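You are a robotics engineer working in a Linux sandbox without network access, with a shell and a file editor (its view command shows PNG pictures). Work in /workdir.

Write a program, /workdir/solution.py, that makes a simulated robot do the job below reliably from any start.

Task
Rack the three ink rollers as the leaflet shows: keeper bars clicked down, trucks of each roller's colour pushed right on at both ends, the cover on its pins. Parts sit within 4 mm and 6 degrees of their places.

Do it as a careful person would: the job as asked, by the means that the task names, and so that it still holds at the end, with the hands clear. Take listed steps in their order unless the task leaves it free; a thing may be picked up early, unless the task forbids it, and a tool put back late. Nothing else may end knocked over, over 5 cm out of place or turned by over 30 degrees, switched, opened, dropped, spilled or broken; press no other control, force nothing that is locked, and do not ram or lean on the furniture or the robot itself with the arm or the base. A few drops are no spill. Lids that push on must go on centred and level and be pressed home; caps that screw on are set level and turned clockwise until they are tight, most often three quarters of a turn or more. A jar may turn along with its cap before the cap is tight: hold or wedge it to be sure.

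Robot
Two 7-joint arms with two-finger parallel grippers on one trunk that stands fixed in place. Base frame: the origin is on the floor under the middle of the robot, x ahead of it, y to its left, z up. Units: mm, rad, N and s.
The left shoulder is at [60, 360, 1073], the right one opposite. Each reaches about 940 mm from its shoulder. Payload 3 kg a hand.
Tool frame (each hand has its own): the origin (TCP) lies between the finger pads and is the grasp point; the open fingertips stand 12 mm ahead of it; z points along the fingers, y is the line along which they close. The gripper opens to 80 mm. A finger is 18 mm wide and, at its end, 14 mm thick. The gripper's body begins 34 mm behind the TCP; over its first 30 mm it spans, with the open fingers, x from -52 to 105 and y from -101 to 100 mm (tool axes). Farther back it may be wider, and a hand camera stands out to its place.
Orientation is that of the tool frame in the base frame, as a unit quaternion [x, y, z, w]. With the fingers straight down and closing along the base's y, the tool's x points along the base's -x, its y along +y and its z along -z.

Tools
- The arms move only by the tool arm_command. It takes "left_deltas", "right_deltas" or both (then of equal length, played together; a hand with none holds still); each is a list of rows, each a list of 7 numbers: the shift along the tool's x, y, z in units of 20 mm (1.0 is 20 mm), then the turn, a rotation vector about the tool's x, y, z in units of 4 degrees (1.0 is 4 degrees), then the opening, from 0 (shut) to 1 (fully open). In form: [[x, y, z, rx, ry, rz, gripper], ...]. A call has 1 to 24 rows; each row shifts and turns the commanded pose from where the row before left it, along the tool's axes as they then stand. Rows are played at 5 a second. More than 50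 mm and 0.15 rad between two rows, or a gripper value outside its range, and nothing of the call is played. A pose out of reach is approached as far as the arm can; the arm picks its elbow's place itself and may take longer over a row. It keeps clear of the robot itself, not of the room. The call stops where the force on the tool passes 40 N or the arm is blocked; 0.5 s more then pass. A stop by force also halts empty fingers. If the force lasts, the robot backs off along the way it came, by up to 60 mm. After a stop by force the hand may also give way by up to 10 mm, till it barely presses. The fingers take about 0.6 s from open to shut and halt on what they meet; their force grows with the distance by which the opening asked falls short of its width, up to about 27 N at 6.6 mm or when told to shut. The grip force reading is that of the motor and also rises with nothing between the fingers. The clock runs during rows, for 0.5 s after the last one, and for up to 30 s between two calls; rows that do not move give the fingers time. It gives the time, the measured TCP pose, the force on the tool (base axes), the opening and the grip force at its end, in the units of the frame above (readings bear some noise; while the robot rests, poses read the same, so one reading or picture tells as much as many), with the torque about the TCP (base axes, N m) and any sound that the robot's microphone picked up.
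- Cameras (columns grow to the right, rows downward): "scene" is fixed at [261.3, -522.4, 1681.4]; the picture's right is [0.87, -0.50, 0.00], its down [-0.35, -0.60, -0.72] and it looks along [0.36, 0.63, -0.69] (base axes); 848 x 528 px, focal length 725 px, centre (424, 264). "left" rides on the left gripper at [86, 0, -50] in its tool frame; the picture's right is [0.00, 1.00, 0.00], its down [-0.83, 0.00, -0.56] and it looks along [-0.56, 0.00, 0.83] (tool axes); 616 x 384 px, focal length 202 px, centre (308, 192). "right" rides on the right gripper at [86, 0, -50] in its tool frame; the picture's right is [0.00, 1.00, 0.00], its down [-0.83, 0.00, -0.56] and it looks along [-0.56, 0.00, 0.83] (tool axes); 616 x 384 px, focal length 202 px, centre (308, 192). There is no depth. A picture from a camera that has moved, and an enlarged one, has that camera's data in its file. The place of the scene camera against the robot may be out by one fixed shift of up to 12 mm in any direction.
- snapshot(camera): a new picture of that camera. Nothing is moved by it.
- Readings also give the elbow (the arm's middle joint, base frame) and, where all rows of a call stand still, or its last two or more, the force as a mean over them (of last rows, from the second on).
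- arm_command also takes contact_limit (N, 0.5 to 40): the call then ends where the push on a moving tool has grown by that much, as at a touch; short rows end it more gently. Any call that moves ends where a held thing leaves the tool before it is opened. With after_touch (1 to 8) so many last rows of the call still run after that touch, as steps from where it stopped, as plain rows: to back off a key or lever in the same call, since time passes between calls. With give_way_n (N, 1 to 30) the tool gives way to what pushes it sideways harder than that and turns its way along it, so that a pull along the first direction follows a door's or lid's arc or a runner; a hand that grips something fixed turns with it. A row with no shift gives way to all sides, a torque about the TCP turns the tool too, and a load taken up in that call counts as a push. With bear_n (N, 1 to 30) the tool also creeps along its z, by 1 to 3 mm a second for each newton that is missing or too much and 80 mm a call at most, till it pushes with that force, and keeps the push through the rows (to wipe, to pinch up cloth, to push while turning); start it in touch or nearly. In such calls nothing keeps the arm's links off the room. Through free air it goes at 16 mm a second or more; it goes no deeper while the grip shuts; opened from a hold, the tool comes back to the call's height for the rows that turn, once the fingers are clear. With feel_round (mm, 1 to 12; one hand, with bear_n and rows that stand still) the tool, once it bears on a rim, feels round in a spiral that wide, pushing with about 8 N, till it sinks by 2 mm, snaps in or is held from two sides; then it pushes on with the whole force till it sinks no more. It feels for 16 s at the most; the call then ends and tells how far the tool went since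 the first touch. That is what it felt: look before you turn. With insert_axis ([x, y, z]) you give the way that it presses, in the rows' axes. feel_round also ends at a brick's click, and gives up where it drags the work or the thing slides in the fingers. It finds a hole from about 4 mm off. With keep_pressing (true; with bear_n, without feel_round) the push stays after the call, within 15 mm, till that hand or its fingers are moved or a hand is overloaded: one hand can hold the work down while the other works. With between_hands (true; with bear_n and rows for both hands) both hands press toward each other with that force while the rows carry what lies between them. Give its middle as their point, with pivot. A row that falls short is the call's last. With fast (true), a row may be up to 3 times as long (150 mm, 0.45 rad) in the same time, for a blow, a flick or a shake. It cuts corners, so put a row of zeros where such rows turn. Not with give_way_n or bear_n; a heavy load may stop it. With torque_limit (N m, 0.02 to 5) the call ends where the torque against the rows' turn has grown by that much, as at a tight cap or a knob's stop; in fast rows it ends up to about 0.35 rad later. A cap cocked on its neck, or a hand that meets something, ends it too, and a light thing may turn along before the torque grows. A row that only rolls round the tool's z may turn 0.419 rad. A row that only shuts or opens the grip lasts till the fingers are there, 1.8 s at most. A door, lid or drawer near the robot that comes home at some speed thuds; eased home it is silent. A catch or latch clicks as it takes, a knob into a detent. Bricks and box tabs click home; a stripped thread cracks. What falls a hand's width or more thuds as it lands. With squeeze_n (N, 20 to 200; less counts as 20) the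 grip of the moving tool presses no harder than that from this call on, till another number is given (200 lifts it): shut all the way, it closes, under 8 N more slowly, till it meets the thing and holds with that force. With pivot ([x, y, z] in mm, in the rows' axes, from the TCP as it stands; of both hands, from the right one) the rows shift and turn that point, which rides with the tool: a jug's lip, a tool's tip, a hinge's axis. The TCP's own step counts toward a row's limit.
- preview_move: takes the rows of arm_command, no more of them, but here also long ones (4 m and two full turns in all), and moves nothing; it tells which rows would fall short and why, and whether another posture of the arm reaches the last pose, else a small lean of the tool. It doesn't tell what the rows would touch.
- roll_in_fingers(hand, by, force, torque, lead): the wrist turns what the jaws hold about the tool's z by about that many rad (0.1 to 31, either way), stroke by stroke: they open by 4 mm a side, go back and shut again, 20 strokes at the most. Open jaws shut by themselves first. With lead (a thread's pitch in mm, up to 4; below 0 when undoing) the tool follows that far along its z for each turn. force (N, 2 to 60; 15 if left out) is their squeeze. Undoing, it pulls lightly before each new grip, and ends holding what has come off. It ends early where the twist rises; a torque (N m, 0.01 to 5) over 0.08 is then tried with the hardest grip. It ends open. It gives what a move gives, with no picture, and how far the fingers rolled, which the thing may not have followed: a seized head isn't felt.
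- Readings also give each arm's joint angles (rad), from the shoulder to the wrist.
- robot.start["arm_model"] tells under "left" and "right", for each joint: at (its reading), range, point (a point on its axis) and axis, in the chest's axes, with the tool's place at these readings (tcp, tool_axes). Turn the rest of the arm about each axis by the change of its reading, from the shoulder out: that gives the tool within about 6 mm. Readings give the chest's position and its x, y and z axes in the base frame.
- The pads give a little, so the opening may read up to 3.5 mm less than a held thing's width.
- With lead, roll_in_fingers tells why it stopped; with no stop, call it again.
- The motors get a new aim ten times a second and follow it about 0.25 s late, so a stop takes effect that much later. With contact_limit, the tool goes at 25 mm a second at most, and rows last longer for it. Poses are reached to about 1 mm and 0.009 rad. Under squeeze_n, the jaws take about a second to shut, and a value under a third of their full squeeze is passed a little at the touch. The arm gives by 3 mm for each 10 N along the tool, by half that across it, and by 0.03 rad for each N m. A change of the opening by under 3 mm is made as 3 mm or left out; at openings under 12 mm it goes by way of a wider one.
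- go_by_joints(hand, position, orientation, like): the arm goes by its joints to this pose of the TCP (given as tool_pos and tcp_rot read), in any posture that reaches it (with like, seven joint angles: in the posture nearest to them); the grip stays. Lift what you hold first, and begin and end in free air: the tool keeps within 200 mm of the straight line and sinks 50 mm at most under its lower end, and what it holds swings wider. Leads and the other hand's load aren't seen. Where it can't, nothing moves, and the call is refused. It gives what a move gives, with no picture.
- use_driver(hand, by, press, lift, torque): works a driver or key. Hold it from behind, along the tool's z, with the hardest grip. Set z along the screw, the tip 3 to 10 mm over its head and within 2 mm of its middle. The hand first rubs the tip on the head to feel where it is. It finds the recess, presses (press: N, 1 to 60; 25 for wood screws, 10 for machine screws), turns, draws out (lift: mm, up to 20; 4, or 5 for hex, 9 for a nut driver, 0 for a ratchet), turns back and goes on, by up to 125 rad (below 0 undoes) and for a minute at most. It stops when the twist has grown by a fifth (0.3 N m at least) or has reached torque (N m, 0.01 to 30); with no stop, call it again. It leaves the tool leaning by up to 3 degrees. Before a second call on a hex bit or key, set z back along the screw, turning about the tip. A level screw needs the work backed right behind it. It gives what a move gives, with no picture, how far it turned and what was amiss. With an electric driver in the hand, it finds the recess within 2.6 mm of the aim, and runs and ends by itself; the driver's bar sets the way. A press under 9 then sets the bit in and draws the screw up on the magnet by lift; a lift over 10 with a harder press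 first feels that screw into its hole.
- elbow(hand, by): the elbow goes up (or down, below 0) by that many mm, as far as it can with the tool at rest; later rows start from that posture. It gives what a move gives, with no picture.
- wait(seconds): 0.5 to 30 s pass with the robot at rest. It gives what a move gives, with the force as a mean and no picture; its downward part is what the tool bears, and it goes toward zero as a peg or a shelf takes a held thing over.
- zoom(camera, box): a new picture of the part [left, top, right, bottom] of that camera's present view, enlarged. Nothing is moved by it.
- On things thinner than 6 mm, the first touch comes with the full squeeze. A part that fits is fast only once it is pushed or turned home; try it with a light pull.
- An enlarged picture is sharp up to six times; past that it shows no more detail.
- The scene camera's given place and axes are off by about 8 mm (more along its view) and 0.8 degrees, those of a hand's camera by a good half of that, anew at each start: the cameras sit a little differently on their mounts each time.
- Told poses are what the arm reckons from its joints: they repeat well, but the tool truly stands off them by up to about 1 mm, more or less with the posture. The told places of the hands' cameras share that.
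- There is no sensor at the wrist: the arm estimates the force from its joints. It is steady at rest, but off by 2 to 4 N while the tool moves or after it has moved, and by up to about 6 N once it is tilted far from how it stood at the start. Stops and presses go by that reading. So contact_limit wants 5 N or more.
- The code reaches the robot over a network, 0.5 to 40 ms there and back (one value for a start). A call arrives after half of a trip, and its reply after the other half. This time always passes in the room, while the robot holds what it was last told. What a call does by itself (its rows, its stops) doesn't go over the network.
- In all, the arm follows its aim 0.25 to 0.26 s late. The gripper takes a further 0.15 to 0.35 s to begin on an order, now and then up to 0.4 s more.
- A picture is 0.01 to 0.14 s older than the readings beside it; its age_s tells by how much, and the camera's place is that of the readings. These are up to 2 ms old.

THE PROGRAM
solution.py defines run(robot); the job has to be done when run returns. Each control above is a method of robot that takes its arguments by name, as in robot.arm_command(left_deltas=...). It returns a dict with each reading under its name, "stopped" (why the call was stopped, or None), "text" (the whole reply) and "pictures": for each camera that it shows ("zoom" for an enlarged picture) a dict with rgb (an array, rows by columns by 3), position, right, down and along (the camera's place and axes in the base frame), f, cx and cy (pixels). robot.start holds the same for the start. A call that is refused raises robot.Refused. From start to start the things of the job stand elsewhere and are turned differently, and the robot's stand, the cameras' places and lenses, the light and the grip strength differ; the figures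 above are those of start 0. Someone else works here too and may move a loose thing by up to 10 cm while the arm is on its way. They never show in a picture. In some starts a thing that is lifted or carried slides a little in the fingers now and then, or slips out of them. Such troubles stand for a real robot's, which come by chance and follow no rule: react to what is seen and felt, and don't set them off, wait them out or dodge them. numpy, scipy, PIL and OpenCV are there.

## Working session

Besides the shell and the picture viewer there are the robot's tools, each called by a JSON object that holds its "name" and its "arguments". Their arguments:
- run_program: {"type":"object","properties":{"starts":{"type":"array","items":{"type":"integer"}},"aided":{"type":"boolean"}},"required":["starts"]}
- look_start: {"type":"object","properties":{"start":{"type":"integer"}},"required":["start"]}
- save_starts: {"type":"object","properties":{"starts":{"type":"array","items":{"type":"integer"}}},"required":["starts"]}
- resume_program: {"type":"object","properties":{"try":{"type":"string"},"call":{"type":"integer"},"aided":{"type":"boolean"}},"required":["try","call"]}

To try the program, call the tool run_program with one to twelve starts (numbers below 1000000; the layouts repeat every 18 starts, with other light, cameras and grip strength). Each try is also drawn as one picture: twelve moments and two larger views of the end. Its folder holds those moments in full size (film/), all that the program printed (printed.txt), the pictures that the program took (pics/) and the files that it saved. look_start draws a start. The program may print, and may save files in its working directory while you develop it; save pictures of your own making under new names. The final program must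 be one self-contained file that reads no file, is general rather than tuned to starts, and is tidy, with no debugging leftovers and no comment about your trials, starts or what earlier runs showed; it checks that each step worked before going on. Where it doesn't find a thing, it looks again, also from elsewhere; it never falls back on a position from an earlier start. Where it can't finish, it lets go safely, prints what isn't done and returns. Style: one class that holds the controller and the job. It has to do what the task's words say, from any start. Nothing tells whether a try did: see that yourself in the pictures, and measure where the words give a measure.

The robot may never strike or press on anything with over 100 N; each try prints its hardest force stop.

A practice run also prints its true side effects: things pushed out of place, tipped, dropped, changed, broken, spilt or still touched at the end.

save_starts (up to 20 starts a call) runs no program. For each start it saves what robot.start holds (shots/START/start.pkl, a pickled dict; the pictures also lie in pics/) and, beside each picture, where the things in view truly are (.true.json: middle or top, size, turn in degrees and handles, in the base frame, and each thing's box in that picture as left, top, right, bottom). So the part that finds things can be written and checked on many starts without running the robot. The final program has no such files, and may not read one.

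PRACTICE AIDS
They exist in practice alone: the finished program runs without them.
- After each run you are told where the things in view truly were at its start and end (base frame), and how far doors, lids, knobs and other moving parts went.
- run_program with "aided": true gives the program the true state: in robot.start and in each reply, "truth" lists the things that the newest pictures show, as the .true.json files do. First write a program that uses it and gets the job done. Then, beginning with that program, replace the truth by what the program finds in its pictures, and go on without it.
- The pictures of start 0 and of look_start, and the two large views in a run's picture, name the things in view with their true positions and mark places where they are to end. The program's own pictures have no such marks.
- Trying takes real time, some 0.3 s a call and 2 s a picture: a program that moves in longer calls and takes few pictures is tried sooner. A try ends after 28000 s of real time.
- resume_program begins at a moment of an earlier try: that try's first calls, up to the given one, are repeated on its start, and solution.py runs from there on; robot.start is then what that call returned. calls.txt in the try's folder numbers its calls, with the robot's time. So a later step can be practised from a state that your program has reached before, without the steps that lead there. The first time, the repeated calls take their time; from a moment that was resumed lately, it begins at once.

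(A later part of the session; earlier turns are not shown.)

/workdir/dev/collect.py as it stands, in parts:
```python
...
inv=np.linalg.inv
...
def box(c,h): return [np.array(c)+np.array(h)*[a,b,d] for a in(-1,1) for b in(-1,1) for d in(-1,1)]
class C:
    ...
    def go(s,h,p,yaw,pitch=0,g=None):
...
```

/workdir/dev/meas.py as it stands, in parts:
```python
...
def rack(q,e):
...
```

View /workdir/tmp/a.png

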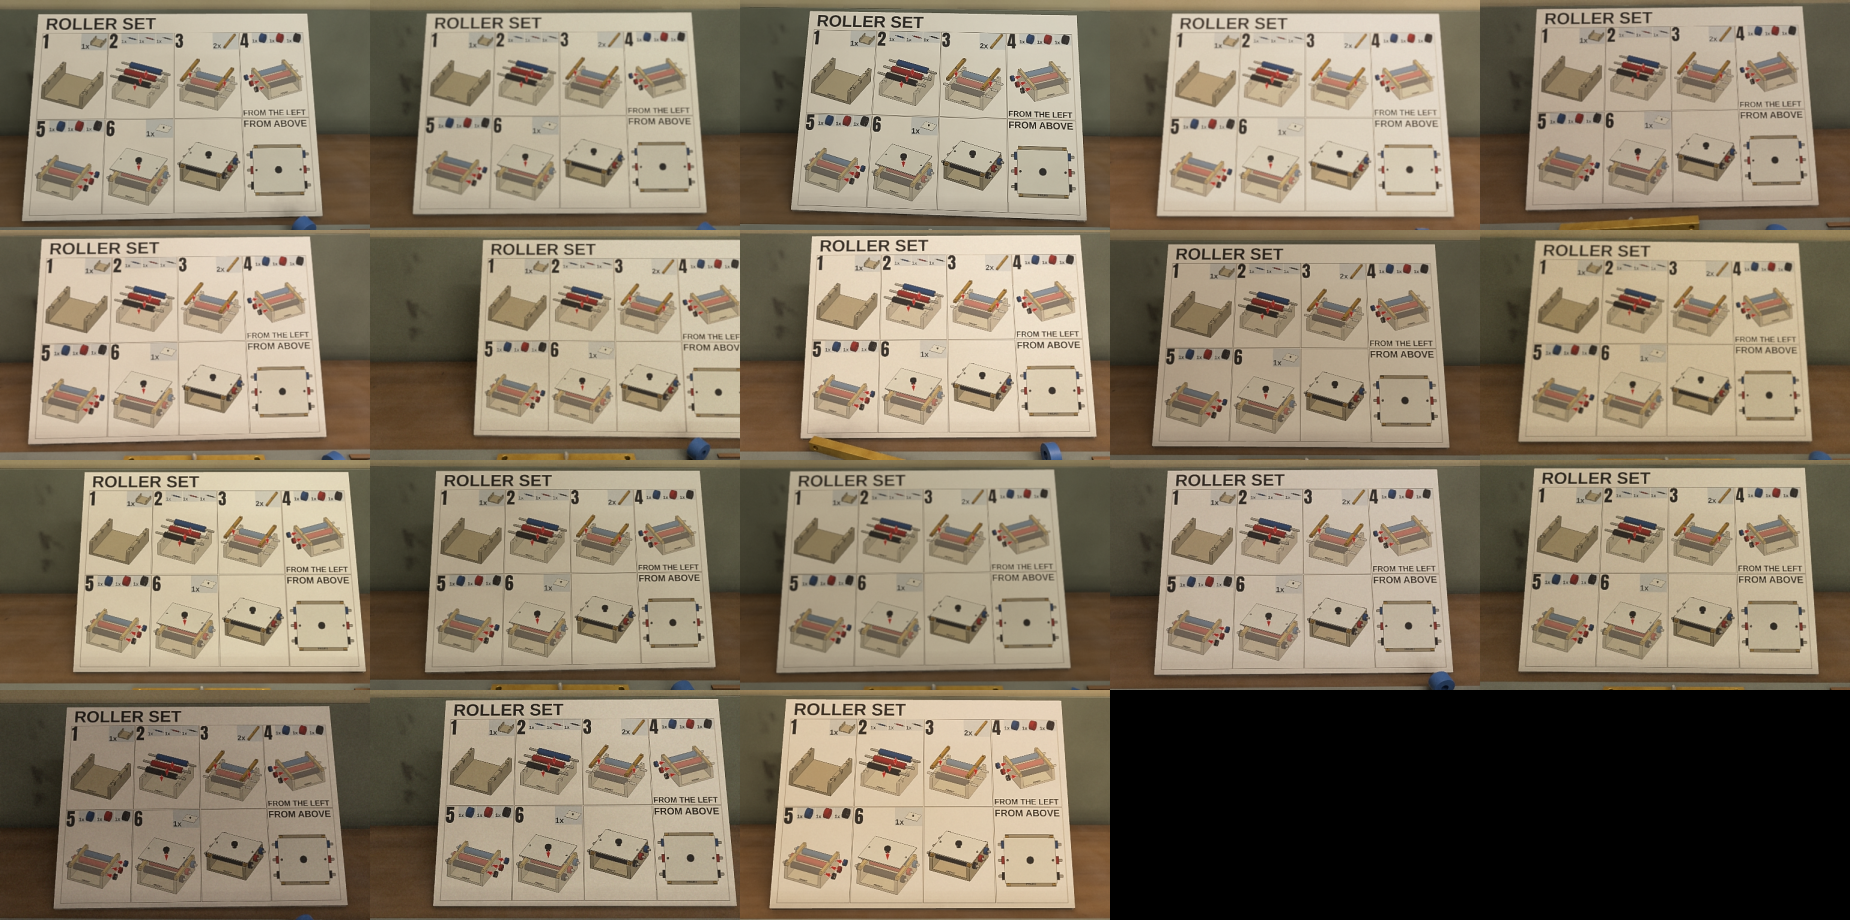

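```bash
cd /workdir; cat > src/a_geom.py <<'E'
"""Rack three ink rollers as the leaflet shows, with two arms and their hand cameras.

Poses are 4 x 4 matrices in the base frame. Lengths are in mm, angles in degrees.
Things are found by colour, measured by fitting their edges, and taken with a grasp
that is clear and in reach both where they lie and where they are to go.
"""
from functools import lru_cache
from itertools import product
from types import SimpleNamespace as Record

import cv2
import numpy as np
from numpy.linalg import inv, norm
from scipy.ndimage import maximum_filter1d
from scipy.spatial.transform import Rotation


# ---------------------------------------------------------------- poses

def shift(x=0.0, y=0.0, z=0.0):
    pose = np.eye(4)
    pose[:3, 3] = x, y, z
    return pose


def turn(x=0.0, y=0.0, z=0.0):
    pose = np.eye(4)
    pose[:3, :3] = Rotation.from_rotvec(np.radians([x, y, z])).as_matrix()
    return pose


def carry(pose, points):
    return np.asarray(points, float) @ pose[:3, :3].T + pose[:3, 3]


def rotation_of(pose):
    return np.degrees(Rotation.from_matrix(pose[:3, :3]).as_rotvec())


def distance(a, b):
    return norm(a[:3, 3] - b[:3, 3])


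def angle(a, b):
    return np.degrees(np.arccos(np.clip(np.dot(a, b) / norm(a) / norm(b), -1, 1)))


def blend(start, end, share):
    pose = start @ turn(*share * rotation_of(inv(start) @ end))
    pose[:3, 3] = (1 - share) * start[:3, 3] + share * end[:3, 3]
    return pose


def nudged(pose, change, axes):
    """The pose shifted, and turned about its own origin, by six numbers given in these axes."""
    moved = turn(*axes @ change[3:]) @ pose
    moved[:3, 3] = pose[:3, 3] + axes @ change[:3]
    return moved


UP = np.array([0.0, 0.0, 1.0])
DOWN = turn(y=180)  # fingers down, camera on the robot's side
FLIP = turn(z=180)


# ---------------------------------------------------------------- shapes

def block(low, high):
    """A box, as (centre, half sizes, mask of the round axes)."""
    return np.add(high, low) / 2, np.abs(np.subtract(high, low)) / 2, np.zeros(3)


def rod(axis, centre, radius, length):
    along = np.eye(3)[axis]
    return np.array(centre, float), along * length / 2 + (1 - along) * radius, 1 - along


def line(start, end, step=6.0):
    """Samples of a straight edge, as rows of point and direction."""
    span = np.subtract(end, start, dtype=float)
    count = max(2, int(norm(span) / step))
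    points = start + np.linspace(0, 1, count + 2)[1:-1, None] * span
    return np.hstack([points, np.tile(span / norm(span), (count, 1))])


def ring(axis, centre, radius, count=24):
    first, second = np.delete(np.eye(3), axis, 0)
    phase = np.linspace(0, 2 * np.pi, count, endpoint=False)[:, None]
    return np.hstack([centre + radius * (first * np.cos(phase) + second * np.sin(phase)),
                      second * np.cos(phase) - first * np.sin(phase)])


def corners(solid):
    centre, half, round_axes = solid
    if round_axes.any():
        axis = round_axes.argmin()
        return np.vstack([ring(axis, centre + side * half * (1 - round_axes), half[axis - 1])[:, :3]
                          for side in (-1, 1)])
    return centre + half * np.array(list(product((-1, 1), repeat=3)))


def frame(solid, step):
    points = corners(solid)
    return [line(points[i], points[i | bit], step) for i in range(8) for bit in (1, 2, 4) if not i & bit]


def skin(solid, step):
    """Points that cover the surface of a solid's box."""
    centre, half, _ = solid
    grid = np.array(list(product(*(np.linspace(-1, 1, int(2 * h / step) + 2) for h in half))))
    return centre + half * grid[np.abs(grid).max(1) == 1]


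def shape(solids, edges=(), painted=1):
    """A rigid body. The first `painted` solids bear the colour that it is found by."""
    centres, halves, rounds = map(np.array, zip(*solids))
    points = np.vstack([corners(solid) for solid in solids])
    return Record(solids=solids, centres=centres, halves=halves, rounds=rounds, points=points,
                  radii=np.where(rounds.any(1), (halves * rounds).max(1), 1e4), size=norm(points, axis=1).max(),
                  edges=np.vstack([np.zeros((0, 6)), *edges]), painted=[corners(s) for s in solids[:painted]])


def outline(body, eye):
    """All edges of a body, with the contours that its rods show to this eye."""
    edges = [body.edges]
    for centre, half, round_axes in body.solids:
        if round_axes.any():
            along, radius = 1 - round_axes, (half * round_axes).max()
            away = (eye - centre) * round_axes
            if norm(away) > 2 * radius:
                lean = radius / norm(away)
                away /= norm(away)
                for side in (-1, 1):
                    middle = centre + radius * (lean * away + side * np.sqrt(1 - lean ** 2) * np.cross(along, away))
                    edges.append(line(middle - half * along, middle + half * along, np.sqrt(half @ along) / 1.5))
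    return np.vstack(edges)


def hides(body, points, eye, margin):
    """Which of the points the body, grown by the margin, hides from the eye (all in its frame)."""
    start = points[:, None] - body.centres
    ray = (eye - points)[:, None] + 1e-9
    one, other = (-body.halves - margin - start) / ray, (body.halves + margin - start) / ray
    enter, leave = np.minimum(one, other).max(2), np.maximum(one, other).min(2)
    a = (body.rounds * ray * ray).sum(2) + 1e-12
    b = (body.rounds * ray * start).sum(2)
    room = b * b - a * ((body.rounds * start * start).sum(2) - (body.radii + margin / 2) ** 2)
    root = np.sqrt(np.maximum(room, 0))
    enter, leave = np.maximum(enter, (-b - root) / a), np.minimum(leave, (-b + root) / a)
    return (np.maximum(enter, 0) < np.minimum(leave, 1)).any(1)


def gaps(body, points):
    """How far each of the points (in the body's frame) is outside the body."""
    offset = np.abs(points[:, None] - body.centres)
    flat = offset - body.halves
    radial = norm(offset * body.rounds, axis=2, keepdims=True) - body.radii[:, None]
    outside = np.concatenate([np.where(body.rounds > 0, -1e4, flat), radial], axis=2)
    return (norm(np.maximum(outside, 0), axis=2) + np.minimum(outside.max(2), 0)).min(1)


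def pin(x, y, foot):
    """The solid and the edges of a locating pin."""
    return rod(2, (x, y, foot + 3), 3, 6), ring(2, (x, y, foot + 9), 1.5, 8)


def rack_shape():
    solids, edges, pins = [block((-92, -90.5, 0), (92, 90.5, 12))], [], []
    profile = [(-92, 12), (-92, 66)]
    for x in (-56, 0, 56):
        profile += [(x - 7.25, 66), (x - 5.25, 63), (x - 5.25, 51), (x + 5.25, 51), (x + 5.25, 63), (x + 7.25, 66)]
    profile += [(92, 66), (92, 12)]
    for side in (-1, 1):
        inner, outer = 76.5 * side, 90.5 * side
        solids.append(block((-92, inner, 0), (92, outer, 51)))
        for low, high in ((-92, -61.25), (-50.75, -5.25), (5.25, 50.75), (61.25, 92)):
            solids += [block((low, inner, 0), (high, outer, 63)), block((low + 2, inner, 0), (high - 2, outer, 66))]
        edges += [line((a[0], y, a[1]), (b[0], y, b[1]), 5)
                  for y in (inner, outer) for a, b in zip(profile, profile[1:])]
        edges += [line((x, inner, z), (x, outer, z), 4) for x, z in profile[1:-1]]
        edges += [line((92 * side, -76.5, 12), (92 * side, 76.5, 12), 10), line((-92, outer, 0), (92, outer, 0), 12)]
        pins += [pin(x, 83.5 * side, 66) for x in (-78, 78)]
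    return shape(solids + [solid for solid, _ in pins], edges + [tip for _, tip in pins], len(solids))


def roller_shape():
    solids = [rod(1, (0, 0, 0), 14, 150)] + [rod(1, (0, y, 0), 4.9, 39) for y in (-94.5, 94.5)]
    return shape(solids, [ring(1, (0, side * y, 0), radius, count)
                          for side in (-1, 1) for y, radius, count in ((75, 14, 40), (118, 3.4, 12))])


def truck_shape():
    return shape([rod(1, (0, 0, 0), 14, 14)],
                 [ring(1, (0, y, 0), radius, count) for y in (-7, 7) for radius, count in ((14, 48), (5.1, 20))])


def bar_shape():
    body, (post, tip) = block((-7, -88, 0), (7, 88, 12)), pin(0, 0, 12)
    holes = [ring(2, (0, y, z), 3.5, 16) for y in (-78, 78) for z in (0, 12)]
    return shape([body, post], frame(body, 7) + holes + [tip, ring(2, (0, 0, 12), 3, 10)])


def cover_shape():
    plate = block((-80, -95, 0), (80, 95, 3))
    rim = corners(plate)[[1, 3, 7, 5, 1]] - 1.5 * UP
    edges = [line(a, b, 5) for a, b in zip(rim, rim[1:])]
    edges += [ring(2, (0, y, 3), 4, 16) for y in (-83.5, 83.5)] + [ring(2, (0, 0, z), 13.8, 32) for z in (16, 28)]
    return shape([plate, rod(2, (0, 0, 22), 13.8, 12), rod(2, (0, 0, 9.5), 9, 13)], edges)


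def board_shape():
    plate = block((-155, -390, -12), (155, 390, 0))
    rim = corners(plate)[[1, 3, 7, 5, 1]]
    rails = [block((x - 2.75, -350, 0), (x + 2.75, -200, 4)) for x in (62, 88.4, 115, 141.3)]
    rails += [block((x - 8, 184, 0), (x + 8, 364, 22)) for x in (-90, 90)]
    rails += [block((-120, y - 5, 0), (10, y + 5, 8)) for y in (-335, -225)]
    return shape([plate] + rails, [line(a, b, 12) for a, b in zip(rim, rim[1:])])


def leaflet_shape():
    """The page, with x up along it from its lower edge and z toward the reader."""
    page = block((0, -210, -3), (297, 210, 0))
    rim = corners(page)[[1, 3, 7, 5, 1]]
    return shape([page], [line(a, b, 12) for a, b in zip(rim, rim[1:])])


SHAPES = {"rack": rack_shape(), "roller": roller_shape(), "truck": truck_shape(), "bar": bar_shape(),
          "cover": cover_shape(), "board": board_shape(), "leaflet": leaflet_shape()}


def finger_solids(gap):
    return [block((-width, side * (gap / 2 + inner), back), (width, side * (gap / 2 + outer), front))
            for side in (-1, 1)
            for width, inner, outer, back, front in ((9, 0, 14.3, -6, 10.5), (10, 7, 21, -15, -6),
                                                     (10.5, 11, 27, -34, -15))]


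PALM = block((-22, -101, -112), (22, 101, -34))


def hand_shape(gap):
    """The fingers and the palm as the hand's own camera sees them."""
    edges = [((8.7, 1.5, 9.97), (8.7, 8, 9.97)), ((8.98, 9.35, 7), (8.98, 9.35, -6)),
             ((8.98, 14.28, 7), (8.98, 14.28, -6)), ((9.11, 9, -5.84), (9.11, 13.5, -5.84)),
             ((9, 7.96, -5.84), (-7, 7.96, -5.84)), ((-7.8, 1.5, -5.8), (-7.8, 7, -5.8))]
    return shape(finger_solids(gap) + [PALM],
                 [line(*(np.add(edge, (0, gap / 2, 0)) * (1, side, 1)), 1.0) for edge in edges for side in (-1, 1)])


@lru_cache
def hand_skin(gap):
    """Points all over the hand, and the room that each of them wants."""
    fingers = np.vstack([skin(solid, 4) for solid in finger_solids(gap)])
    body = np.vstack([skin(PALM, 8), skin(block((-53, -25, -86), (-22, 25, -45)), 8),
                      skin(block((76, -15, -88), (112, 15, -50)), 8), skin(block((22, -6, -102), (76, 6, -72)), 8),
                      skin(block((-46, -46, -260), (46, 46, -112)), 23)])
    return np.vstack([fingers, body]), np.r_[np.full(len(fingers), 1.0), np.full(len(body), 4.0)]
E
cat > src/b_see.py <<'E'


# ---------------------------------------------------------------- pictures

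MOUNT = shift(86.2, 0, -50.4) @ turn(z=90) @ turn(x=-34.2)  # a hand camera in its tool's frame
DRAWS = np.random.default_rng(0).normal(size=(1500, 6)) * np.linspace(0, 1.2, 1500)[:, None] ** 0.25


def make_view(picture, hand, tool, gap):
    rgb = np.asarray(picture["rgb"], np.float32)
    return Record(hand=hand, tool=tool, fingers=Record(body=hand_shape(gap), pose=tool), rgb=rgb, f=picture["f"],
                  centre=np.array([picture["cx"], picture["cy"]]) - 0.5, limits=np.array(rgb.shape[1::-1]),
                  tones=cv2.GaussianBlur(16 * np.sqrt(rgb + 4), (0, 0), 0.8))


def pixels(view, points):
    """Where points, given in the camera's frame, are in the picture."""
    return view.centre + view.f * points[:, :2] / np.maximum(points[:, 2:], 1.0)


def sample(image, spots):
    spots = spots.astype(np.float32)
    return cv2.remap(image, spots[..., 0], spots[..., 1], cv2.INTER_LINEAR, borderMode=cv2.BORDER_REPLICATE)


def edge_profiles(view, spots, normals, reach):
    """The contrast across each expected edge, at offsets of half a pixel out to the reach."""
    offsets = np.arange(-reach - 0.5, reach + 0.6, 0.5)
    across = spots[:, None] + offsets[:, None] * normals[:, None]
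    along = (normals[:, ::-1] * (-1, 1))[:, None]
    tones = sum(sample(view.tones, across + step * along) for step in (-2, 0, 2)) / 3
    return offsets[1:-1], norm(tones[:, 2:] - tones[:, :-2], axis=2)


def nearest_edges(offsets, contrast, width):
    """The offset and the weight of the likeliest edge in each profile."""
    middle = contrast[:, 1:-1]
    peaks = (middle >= contrast[:, :-2]) & (middle > contrast[:, 2:]) & (middle > 2.0)
    merit = peaks * np.minimum(middle, 12) * np.exp(-0.5 * (offsets[1:-1] / width[:, None]) ** 2)
    rows, best = np.arange(len(merit)), merit.argmax(1) + 1
    before, peak, after = (contrast[rows, best + step] for step in (-1, 0, 1))
    found = offsets[best] + 0.25 * (before - after) / np.minimum(before - 2 * peak + after, -1e-6)
    seen = merit.max(1) > 0.01
    return np.where(seen, found, 0), seen * np.minimum(peak, 12) / 12
E
cat > src/c_class.py <<'E'


class RollerJob:
    """The controller of both arms, and the job that it does with them."""

    def __init__(self, robot):
        self.robot = robot
        self.reading = robot.start
        self.mount = {hand: MOUNT for hand in ("left", "right")}
        self.things = []

    # ------------------------------------------------------------ measuring

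    def camera(self, view):
        return view.tool @ self.mount[view.hand]

    def hidden(self, view, points, thing=None):
        """Which points of the base frame are out of the picture or behind something other than the thing."""
        camera = self.camera(view)
        local = carry(inv(camera), points)
        spots = pixels(view, local)
        out = (local[:, 2] < 10) | (spots < 3).any(1) | (spots > view.limits - 4).any(1)
        for other in [view.fingers] + [t for t in self.things if t.kind != "cover"]:
            if other is not thing:
                back = inv(other.pose)
                margin = 1.2 if other is view.fingers else -0.8
                out[~out] = hides(other.body, carry(back, points[~out]), carry(back, camera[:3, 3]), margin)
        return out

    def trace(self, view, thing, pose, axes):
        """The thing's edges in the picture, and how far they move as the thing or the camera does."""
        camera = self.camera(view)
        edges = thing.body.edges
        if thing is not view.fingers:
            eye = carry(inv(pose), camera[:3, 3])
            edges = outline(thing.body, eye)
            edges = edges[~hides(thing.body, edges[:, :3], eye, -0.35) | (thing.kind == "cover") & (edges[:, 2] < 4)]
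            edges = edges[~self.hidden(view, carry(pose, edges[:, :3]), thing)]
        relative = inv(camera) @ pose
        points = carry(relative, edges[:, :3])
        planes = np.cross(points, edges[:, 3:] @ relative[:3, :3].T)
        planes /= norm(planes[:, :2], axis=1, keepdims=True) + 1e-9
        slopes = view.f * planes / points[:, 2:]
        into_axes = camera[:3, :3].T @ axes
        levers = np.radians(np.cross(points - relative[:3, 3], slopes))
        return Record(view=view, spots=pixels(view, points), normals=planes[:, :2],
                      by_thing=np.hstack([slopes @ into_axes, levers @ into_axes]) * (thing is not view.fingers),
                      by_camera=-np.hstack([slopes, np.radians(np.cross(points, slopes))]))

    def fit(self, sights, pose, spread, axes=np.eye(3), play=np.zeros(6), rounds=(1, 0.5, 0.25)):
        """Fit a pose to (view, thing) pairs. Returns it with the share of its edges that are seen there.

        `spread` is how far the pose may be off, in these axes, and `play` how far the camera's mount may.
        Random draws find the neighbourhood in the given rounds, then least squares settle it.
        """
        hand, scale = sights[0][0].hand, np.r_[spread, play]
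        mount, change, share = self.mount[hand], np.zeros(12), 0.0
        for index, size in enumerate((*rounds, 0.4, 0.25, 0.12, 0.06, 0.03)):
            now = nudged(pose, change[:6] * scale[:6], axes)
            traces = [self.trace(view, thing, view.tool if thing is view.fingers else now, axes)
                      for view, thing in sights]
            traces = [t for t in traces if len(t.spots)]
            if sum(len(t.spots) for t in traces) < 12:
                return pose, 0.0
            slopes = np.vstack([np.hstack([t.by_thing, t.by_camera]) for t in traces]) * scale
            widths = norm(slopes, axis=1) * size
            reach = int(min(2.5 * np.median(widths), 120)) + 4
            profiles = [edge_profiles(t.view, t.spots, t.normals, reach) for t in traces]
            offsets, contrast = profiles[0][0], np.vstack([profile for _, profile in profiles])
            if index < len(rounds):
                merit = maximum_filter1d(np.sqrt(np.clip(contrast - 1.5, 0, 9)), 2 * int(np.median(widths) / 3) + 1)
                draws = size * np.hstack([DRAWS, DRAWS])
                cells = np.clip(np.rint(2 * (slopes @ draws.T + reach)).astype(int), 0, 4 * reach)
                votes = np.take_along_axis(merit, cells, 1).mean(0)
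                change += draws[(votes - 0.01 * ((change + draws) ** 2 * (scale > 0)).sum(1)).argmax()]
            else:
                width = np.clip(widths / 2, 1.5, None)
                found, weight = nearest_edges(offsets, contrast, width)
                step = np.zeros(12)
                for _ in range(4):
                    trust = weight / (1 + (2.5 * (found - slopes @ step) / width) ** 2)
                    step = np.linalg.solve(slopes.T * trust @ slopes + np.eye(12), slopes.T * trust @ found - change)
                change += step
                share = np.mean((weight > 0) & (np.abs(found - slopes @ step) < 1.0))
            self.mount[hand] = mount @ nudged(np.eye(4), change[6:] * scale[6:], np.eye(3))
        return nudged(pose, change[:6] * scale[:6], axes), share
E
cat > dev/off.py <<'E'
import pickle,sys,time,glob
exec(''.join(open(f).read() for f in sorted(glob.glob('/workdir/src/*.py'))))
np.set_printoptions(precision=2,suppress=True,linewidth=200)
def load(n):
    d=pickle.load(open(f'/workdir/data/{n}.pkl','rb'))
    V={k:make_view(v,v['hand'],v['tool'],v['gap']) for k,v in d['views'].items()}
    return d,V
def thing(kind,pose,colour=None): return Record(kind=kind,body=SHAPES[kind],pose=pose,colour=colour,state='loose')
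def six(T): return np.r_[T[:3,3],rotation_of(T)]
def draw(job,pairs,cols=3,s=1.0):
    ims={}
    for v,t in pairs:
        im=ims.setdefault(id(v),cv2.resize(v.rgb.astype('u1'),None,fx=s,fy=s))
        for u in job.trace(v,t,t.pose,np.eye(3)).spots: cv2.circle(im,(int((u[0]+.5)*s),int((u[1]+.5)*s)),1,(0,255,0),-1)
    ims=list(ims.values())
    while len(ims)%cols:ims.append(ims[0]*0)
    cv2.imwrite('/workdir/tmp/a.png',np.vstack([np.hstack(ims[i:i+cols]) for i in range(0,len(ims),cols)])[...,::-1])
E
cat > dev/t1.py <<'E'
exec(open('dev/off.py').read())
cal={}
for n in range(18,36):
    d,V=load(n); job=RollerJob.__new__(RollerJob); job.mount={h:MOUNT for h in('left','right')}; rack=thing('rack',shift(*d['rack'])@shift(3,-3,2)@turn(z=1.5)); job.things=[rack]
    out=[n];t0=time.time()
    for H,k in(('L',3),('R',2)):
        F=[(V[f'{H}f{i}'],V[f'{H}f{i}'].fingers) for i in(0,1)]; S=[(V[f'{H}{i}'],rack) for i in range(k)]; h=F[0][0].hand
        _,s0=job.fit(F,np.eye(4),np.zeros(6),play=np.array([3.5,3.5,3.5,.1,.1,.3]),rounds=(1,.6,.3,.15))
        rack.pose,s1=job.fit(S[:1],rack.pose,np.array([5,5,4,.3,.3,2]))
        for i in range(2):rack.pose,s2=job.fit(S+F,rack.pose,np.array([3,3,3,.1,.1,.5]),play=np.array([1.5,1.5,1.5,.7,.7,.7]),rounds=())
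        out+=[f'{s0:.2f} {s1:.2f} {s2:.2f}',six(inv(MOUNT)@job.mount[h]),(six(rack.pose)-np.r_[d['rack'],0,0,0])[[0,1,2,5]]]
    print(*out,round(time.time()-t0,1)); cal[n]=job.mount
    if n==int(sys.argv[1]): draw(job,[(V[k],V[k].fingers if 'f' in k else rack) for k in 'L0 L1 L2 Lf0 Lf1 R0 R1 Rf0 Rf1'.split()])
pickle.dump(cal,open('data/cal.pkl','wb'))
E
python dev/t1.py 30
```

```text
18 0.74 0.94 0.89 [-3.64  2.27 -0.94 -0.13 -0.4  -0.13] [ 0.23  0.3   0.02 -0.08] 0.90 0.95 0.90 [4.03 1.47 4.6  0.25 0.47 0.03] [ 0.56 -0.84 -0.76 -0.11] 0.5
19 0.85 0.90 0.88 [-3.82  3.24 -0.86 -0.04  0.08 -0.19] [-0.22 -0.88 -0.02  0.05] 0.84 0.92 0.87 [-0.54 -0.79  4.74 -0.49  0.31 -0.03] [-0.24  0.42  0.03  0.07] 0.5
20 0.92 0.93 0.93 [-2.86  3.84  0.28  0.03  0.13 -0.3 ] [ 0.58  0.11  0.23 -0.21] 0.92 0.93 0.91 [-2.28  0.15 10.03 -0.62 -0.27 -0.15] [0.1  0.61 0.34 0.18] 0.5
21 0.87 0.93 0.88 [-0.37  5.33  2.28 -0.18  0.37  0.04] [ 0.65 -0.52  0.63  0.  ] 0.89 0.91 0.88 [ 5.31  2.37  3.51 -0.34 -0.07 -0.25] [-0.08  0.63  0.46  0.15] 0.5
22 0.89 0.91 0.90 [ 2.59 -1.74 -3.35  0.33 -0.27  0.32] [-0.11  0.59  0.35  0.38] 0.40 0.89 0.52 [ 8.11  3.84 -4.47  0.38  0.18 -0.17] [3.5  1.82 0.37 0.9 ] 0.5
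23 0.89 0.94 0.90 [-0.32 -5.13  2.92  0.29  0.03  0.67] [-0.72  0.05 -0.04 -0.11] 0.90 0.88 0.85 [-5.54 -0.91  0.98  0.07 -0.45 -0.23] [ 0.06 -0.32 -0.09  0.04] 0.5
24 0.88 0.90 0.88 [ 3.08  0.57 -8.36  0.22  0.27  0.16] [0.65 0.81 0.38 0.12] 0.98 0.90 0.90 [-2.9  -1.88  4.05  0.21 -0.14 -0.26] [-0.45  0.56 -0.13 -0.02] 0.5
25 0.89 0.94 0.90 [ 2.78 -1.94  4.8   0.63  0.25 -0.09] [0.12 0.15 0.12 0.16] 0.94 0.93 0.91 [ 3.88  3.72 -3.05 -0.05 -0.37  0.36] [-0.68 -0.34 -0.79  0.13] 0.5
26 0.90 0.95 0.93 [ 1.84 -0.27 -4.72 -0.37  0.3   0.1 ] [-0.15  0.03 -0.05 -0.08] 0.95 0.95 0.92 [ 1.44  0.03  2.7  -0.25 -0.    0.26] [ 0.56 -0.15 -0.08 -0.03] 0.4
27 0.76 0.90 0.86 [-3.03 -2.3  -3.73 -0.54 -0.57 -0.37] [-0.32  0.19 -0.42 -0.03] 0.97 0.94 0.90 [ 2.9   3.67  3.88 -0.21 -0.2   0.24] [-0.1   0.12 -0.36  0.06] 0.5
28 0.26 0.94 0.43 [ 0.3  -5.1   2.59 -0.26 -0.09 -0.05] [ -1.18 -12.1   -7.28  -0.24] 0.90 0.34 0.43 [-3.83 -1.3  -7.94  0.01 -0.06 -0.51] [ -0.05   1.22 -11.39   0.25] 0.5
29 0.89 0.93 0.91 [-2.7   1.91 -7.5   0.5  -0.01 -0.16] [-0.57  0.41 -0.51 -0.2 ] 0.90 0.93 0.88 [ 0.84 -3.92  3.36  0.39  0.39 -0.28] [-0.36  0.19 -0.03  0.06] 0.5
30 0.88 0.93 0.90 [ 0.66 -3.95 -4.91 -0.21 -0.    0.2 ] [-0.19  0.06  0.06  0.06] 0.89 0.88 0.83 [-1.54  2.97  8.85 -0.12 -0.12  0.21] [-1.13 -0.23  0.32 -0.06] 0.5
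31 0.92 0.96 0.92 [ 1.96  0.02  4.33  0.05 -0.16  0.29] [ 0.14 -0.09 -0.11  0.12] 0.95 0.92 0.90 [-2.55 -0.44 -3.37 -0.16  0.3  -0.12] [-0.61  0.12 -0.2   0.03] 0.5
32 0.79 0.94 0.92 [-1.02 -2.75  2.45  0.1   0.32  0.01] [ 0.27  0.01  0.09 -0.05] 0.79 0.88 0.86 [-3.4   1.66  0.84 -0.12  0.71 -0.06] [-0.65  0.55 -0.27  0.09] 0.5
33 0.91 0.93 0.91 [-7.44  1.1  -6.26 -0.73  0.28 -0.24] [-1.06 -1.27 -0.34 -0.  ] 0.93 0.96 0.92 [ 1.27 -0.99  0.21  0.21  0.01  0.37] [ 0.03 -0.11 -0.12 -0.03] 0.5
34 0.38 0.32 0.33 [-3.36  7.24 -4.25  0.03 -0.28  0.82] [-0.49  2.38  3.91 -1.03] 0.85 0.88 0.84 [ 2.17 -0.61  8.44 -0.5  -0.42 -0.19] [ 0.11  0.24 -0.19  0.02] 0.5
35 0.32 0.33 0.24 [ 3.46 -1.39 -3.43  0.41 -0.38  0.18] [ 2.21  2.22 -7.25 -0.39] 0.96 0.95 0.93 [  2.62   2.1  -10.28   0.21   0.17   0.08] [-0.25  0.25 -0.41  0.06] 0.5
```

```bash
cd /workdir; cat >> src/c_class.py <<'E'

    def fit_fingers(self, views):
        """Place the camera roughly on its mount, by where it sees the fingers."""
        hand, results = views[0].hand, []
        for guess in product((-4, 0, 4), (-4, 0, 4), (-7, 0, 7)):
            self.mount[hand] = MOUNT @ shift(*guess)
            _, share = self.fit([(view, view.fingers) for view in views], np.eye(4), np.zeros(6),
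                                play=np.array([2, 2, 3, 0.1, 0.1, 0.3]))
            results.append((share, self.mount[hand]))
        share, self.mount[hand] = max(results, key=lambda result: result[0])
        return share
E
python - <<'E'
s=open('/workdir/dev/t1.py').read()
s=s.replace("_,s0=job.fit(F,np.eye(4),np.zeros(6),play=np.array([3.5,3.5,3.5,.1,.1,.3]),rounds=(1,.6,.3,.15))","s0=job.fit_fingers([v for v,_ in F])")
s=s.replace("six(inv(MOUNT)@job.mount[h]),","")
open('/workdir/dev/t1.py','w').write(s)
E
python dev/t1.py 30
```

```text
18 0.75 0.94 0.89 [ 0.23  0.3   0.02 -0.08] 0.90 0.95 0.90 [ 0.56 -0.84 -0.76 -0.11] 1.7
19 0.86 0.90 0.88 [-0.22 -0.88 -0.02  0.05] 0.85 0.91 0.87 [-0.25  0.42  0.03  0.07] 1.6
20 0.92 0.93 0.93 [ 0.58  0.11  0.23 -0.21] 0.93 0.93 0.91 [0.1  0.61 0.34 0.18] 1.6
21 0.88 0.93 0.88 [ 0.65 -0.52  0.63  0.  ] 0.90 0.91 0.88 [-0.09  0.63  0.46  0.16] 1.7
22 0.89 0.91 0.90 [-0.11  0.59  0.34  0.37] 0.97 0.90 0.90 [-0.33  1.03  0.81  0.24] 1.6
23 0.89 0.94 0.90 [-0.72  0.05 -0.04 -0.11] 0.90 0.88 0.85 [ 0.07 -0.32 -0.09  0.04] 1.5
24 0.88 0.90 0.88 [0.65 0.81 0.38 0.12] 0.98 0.90 0.90 [-0.45  0.55 -0.13 -0.02] 1.5
25 0.90 0.94 0.90 [0.12 0.15 0.12 0.16] 0.94 0.93 0.91 [-0.68 -0.34 -0.79  0.13] 1.5
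26 0.91 0.95 0.93 [-0.15  0.03 -0.05 -0.08] 0.96 0.95 0.92 [ 0.56 -0.15 -0.08 -0.03] 1.6
27 0.77 0.90 0.87 [-0.32  0.19 -0.42 -0.03] 0.98 0.94 0.90 [-0.1   0.12 -0.36  0.06] 1.7
28 0.38 0.94 0.47 [-0.55 -5.16 -0.14 -0.2 ] 0.91 0.91 0.91 [ 0.07  0.81 -0.21  0.04] 1.6
29 0.89 0.93 0.91 [-0.57  0.41 -0.51 -0.2 ] 0.92 0.93 0.88 [-0.36  0.2  -0.03  0.06] 1.7
30 0.89 0.93 0.90 [-0.19  0.06  0.06  0.06] 0.89 0.87 0.82 [-1.13 -0.23  0.32 -0.06] 1.7
31 0.92 0.96 0.92 [ 0.14 -0.09 -0.11  0.12] 0.96 0.92 0.90 [-0.61  0.12 -0.2   0.03] 1.6
32 0.80 0.94 0.92 [ 0.27  0.01  0.09 -0.05] 0.80 0.88 0.86 [-0.65  0.55 -0.26  0.09] 1.6
33 0.92 0.93 0.91 [-1.06 -1.26 -0.34 -0.  ] 0.93 0.96 0.92 [ 0.03 -0.11 -0.12 -0.03] 1.7
34 0.93 0.95 0.92 [-0.19 -0.11  0.06 -0.08] 0.86 0.88 0.84 [ 0.11  0.24 -0.19  0.02] 1.7
35 0.80 0.97 0.91 [ 0.21  0.27 -0.39  0.07] 0.97 0.95 0.93 [-0.26  0.25 -0.41  0.07] 1.7
```

View /workdir/tmp/a.png

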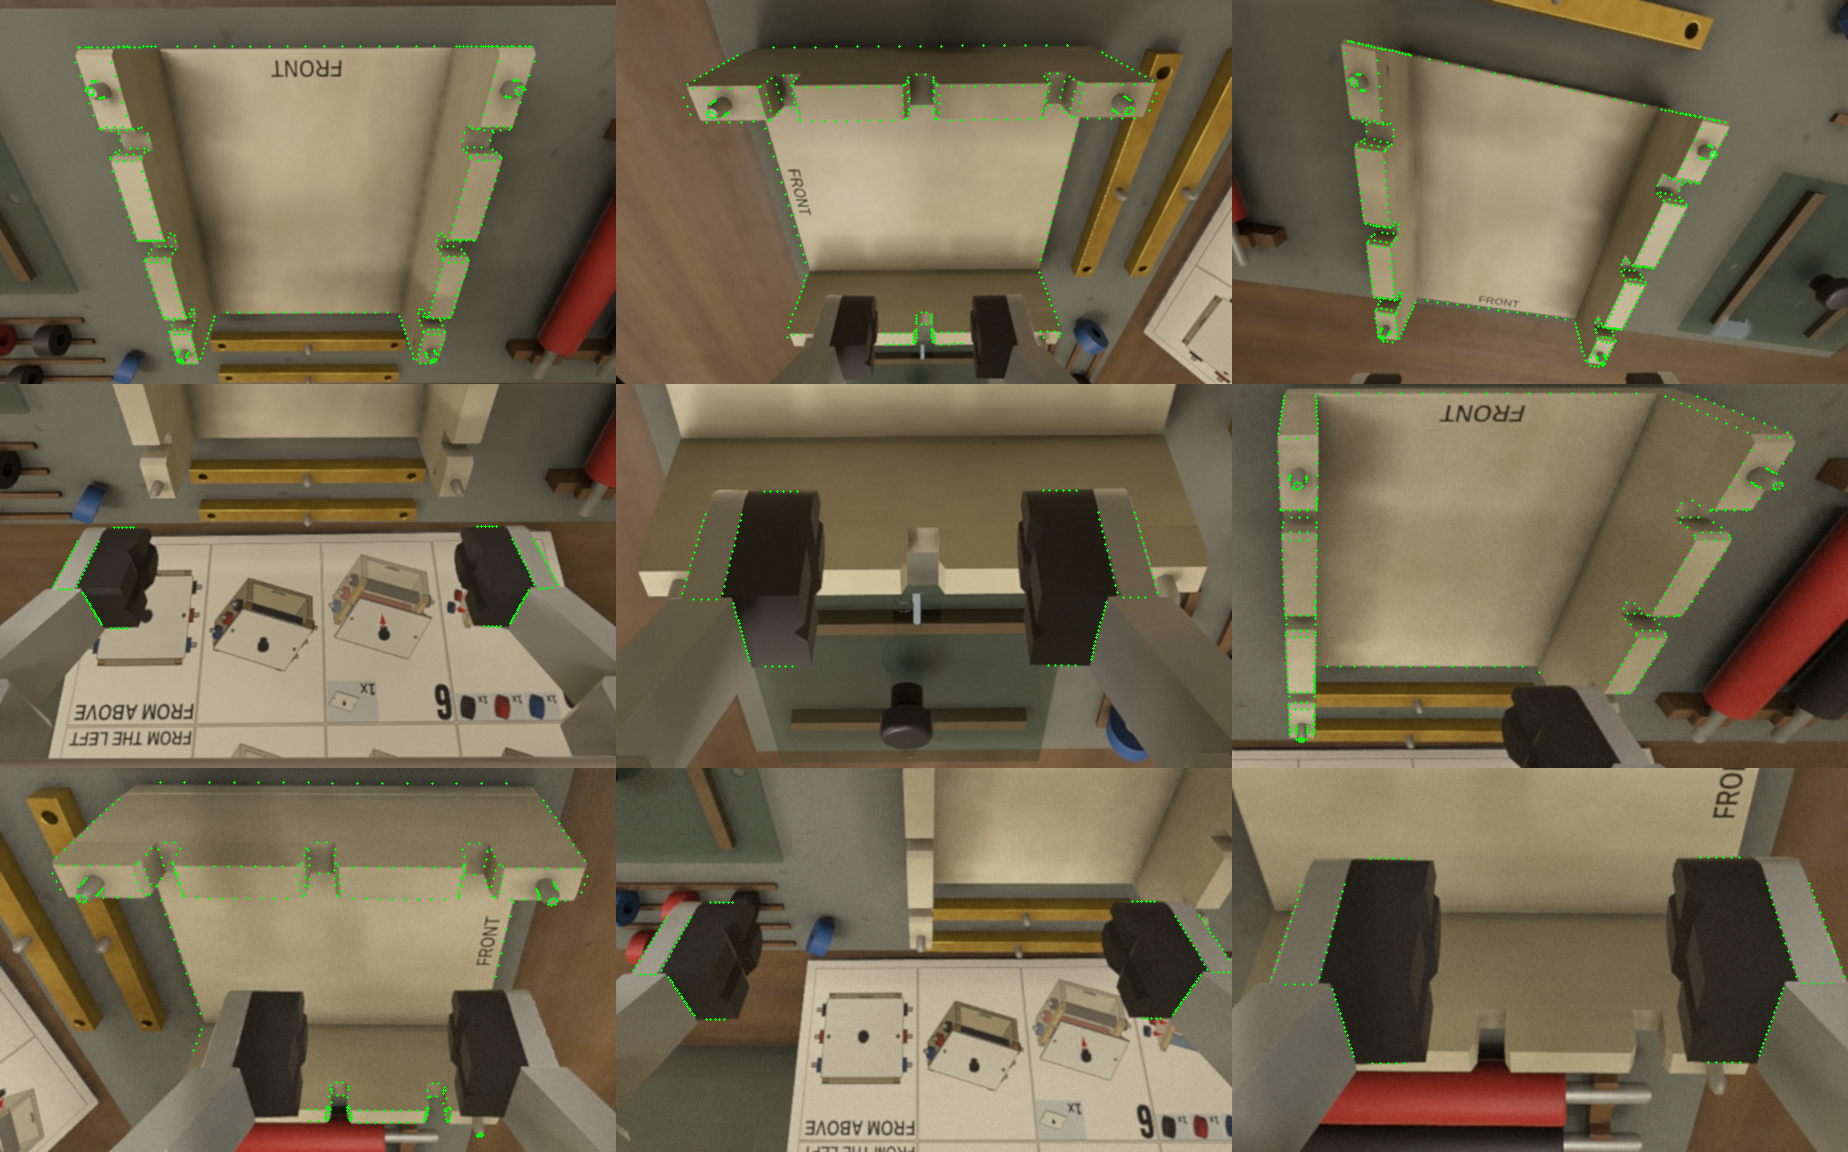

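```bash
cd /workdir; python - <<'E'
s=open('/workdir/src/c_class.py').read()
s=s.replace("""product((-4, 0, 4), (-4, 0, 4), (-7, 0, 7)):""","""sorted(product(range(-12, 13, 4), range(-12, 13, 4), range(-14, 15, 7)), key=norm):""")
s=s.replace("""            results.append((share, self.mount[hand]))
""","""            results.append((share, self.mount[hand]))
            if share > 0.7:
                break
""")
open('/workdir/src/c_class.py','w').write(s)
s=open('/workdir/src/a_geom.py').read()
s=s.replace("edges += [line((92 * side, -76.5, 12), (92 * side, 76.5, 12), 10), line((-92, outer, 0), (92, outer, 0), 12)]","edges.append(line((92 * side, -76.5, 12), (92 * side, 76.5, 12), 10))")
open('/workdir/src/a_geom.py','w').write(s)
E
python dev/t1.py 28 | awk 'NR==11||NR==5||NR==17'; python -c "
exec(open('dev/off.py').read())
c=pickle.load(open('data/cal.pkl','rb'));print(six(inv(MOUNT)@c[28]['left']))
A=np.array([six(inv(MOUNT)@c[n][h]) for n in c for h in c[n]]);print(A.mean(0),A.std(0))"
```

```text
22 0.88 0.91 0.90 [-0.11  0.6   0.34  0.38] 0.96 0.90 0.91 [-0.34  1.03  0.81  0.24] 0.6
28 0.76 0.94 0.90 [ 0.02 -0.23 -0.04  0.05] 0.89 0.91 0.91 [ 0.07  0.81 -0.21  0.04] 0.8
34 0.93 0.95 0.93 [-0.19 -0.1   0.06 -0.08] 0.85 0.89 0.85 [ 0.12  0.23 -0.2   0.03] 0.5
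[11.66  1.36 -2.36  0.11  0.11 -0.31]
[ 0.16  0.2   0.44 -0.05  0.02 -0.01] [3.88 2.47 5.39 0.32 0.3  0.26]
```

```bash
cd /workdir; cat >> dev/off.py <<'E'
CAL=pickle.load(open('/workdir/data/cal.pkl','rb'))
def setup(n):
    d,V=load(n); job=RollerJob.__new__(RollerJob); job.mount=dict(CAL[n]); job.things=[]; return d,V,job
E
cat > dev/t2.py <<'E'
exec(open('dev/off.py').read())
for n in (18,19,21,27,29,31):
    d,V,job=setup(n); rack=thing('rack',shift(*d['rack'])); job.things=[rack]
    board=thing('board',shift(*d['rack'])@shift(45)); board.pose,s=job.fit([(V[k],board) for k in('wide','s0','s1')],board.pose,np.array([4,4,2,.1,.1,1]))
    lt=[t for t in d['last'] or [] if 'leaf' in t['name']]
    leaf=thing('leaflet',shift(*d['rack'])@shift(222,0,-10)@turn(y=-60))
    for i in range(2):leaf.pose,s2=job.fit([(V[k],leaf) for k in('wide','leaf','s0')],leaf.pose,np.array([8,15,3,.2,3,1.5]))
    print(n,six(board.pose)-np.r_[d['rack'],0,0,0],round(s,2),six(leaf.pose)-np.r_[d['rack'],0,0,0],round(s2,2),[(t['centre'],t['size'],t['foot_top_z']) for t in lt])
    if n==27:draw(job,[(V[k],t) for k in('wide','leaf','s0','s1','s2','L2') for t in(board,leaf)])
E
python dev/t2.py
```

```text
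18 [44.64 -0.27  0.23 -0.1  -0.   -0.08] 0.97 [217.8   18.73  -5.01   0.07 -60.13   0.48] 0.75 [([966.0, 230.0, 873.0], [420.0, 193.0, 265.0], [740.0, 1005.0])]
19 [45.19 -1.8  -0.25 -0.05 -0.02  0.08] 0.92 [226.83  -0.38  -5.29  -0.47 -60.     0.03] 0.77 [([927.0, 210.0, 873.0], [420.0, 193.0, 265.0], [740.0, 1005.0])]
21 [46.47 -0.33  0.38  0.    0.    0.07] 0.99 [228.46  -1.04  -4.65   0.2  -60.44   0.09] 0.71 [([927.0, 160.0, 873.0], [420.0, 193.0, 265.0], [740.0, 1005.0])]
27 [44.5  -0.76 -0.32  0.09 -0.02  0.04] 0.95 [227.29   1.    -5.81  -0.32 -60.2   -0.09] 0.76 [([927.0, 160.0, 873.0], [420.0, 193.0, 265.0], [740.0, 1005.0])]
29 [44.84 -0.48 -1.29  0.07  0.   -0.07] 0.97 [222.76 -17.39  -6.61   0.9  -59.98   1.26] 0.78 [([922.0, 146.0, 873.0], [420.0, 193.0, 265.0], [740.0, 1005.0])]
31 [44.74 -0.86 -0.3   0.03 -0.02  0.13] 0.97 [227.75  -0.6   -5.85   0.2  -60.12   0.23] 0.79 [([927.0, 160.0, 873.0], [420.0, 193.0, 265.0], [740.0, 1005.0])]
```

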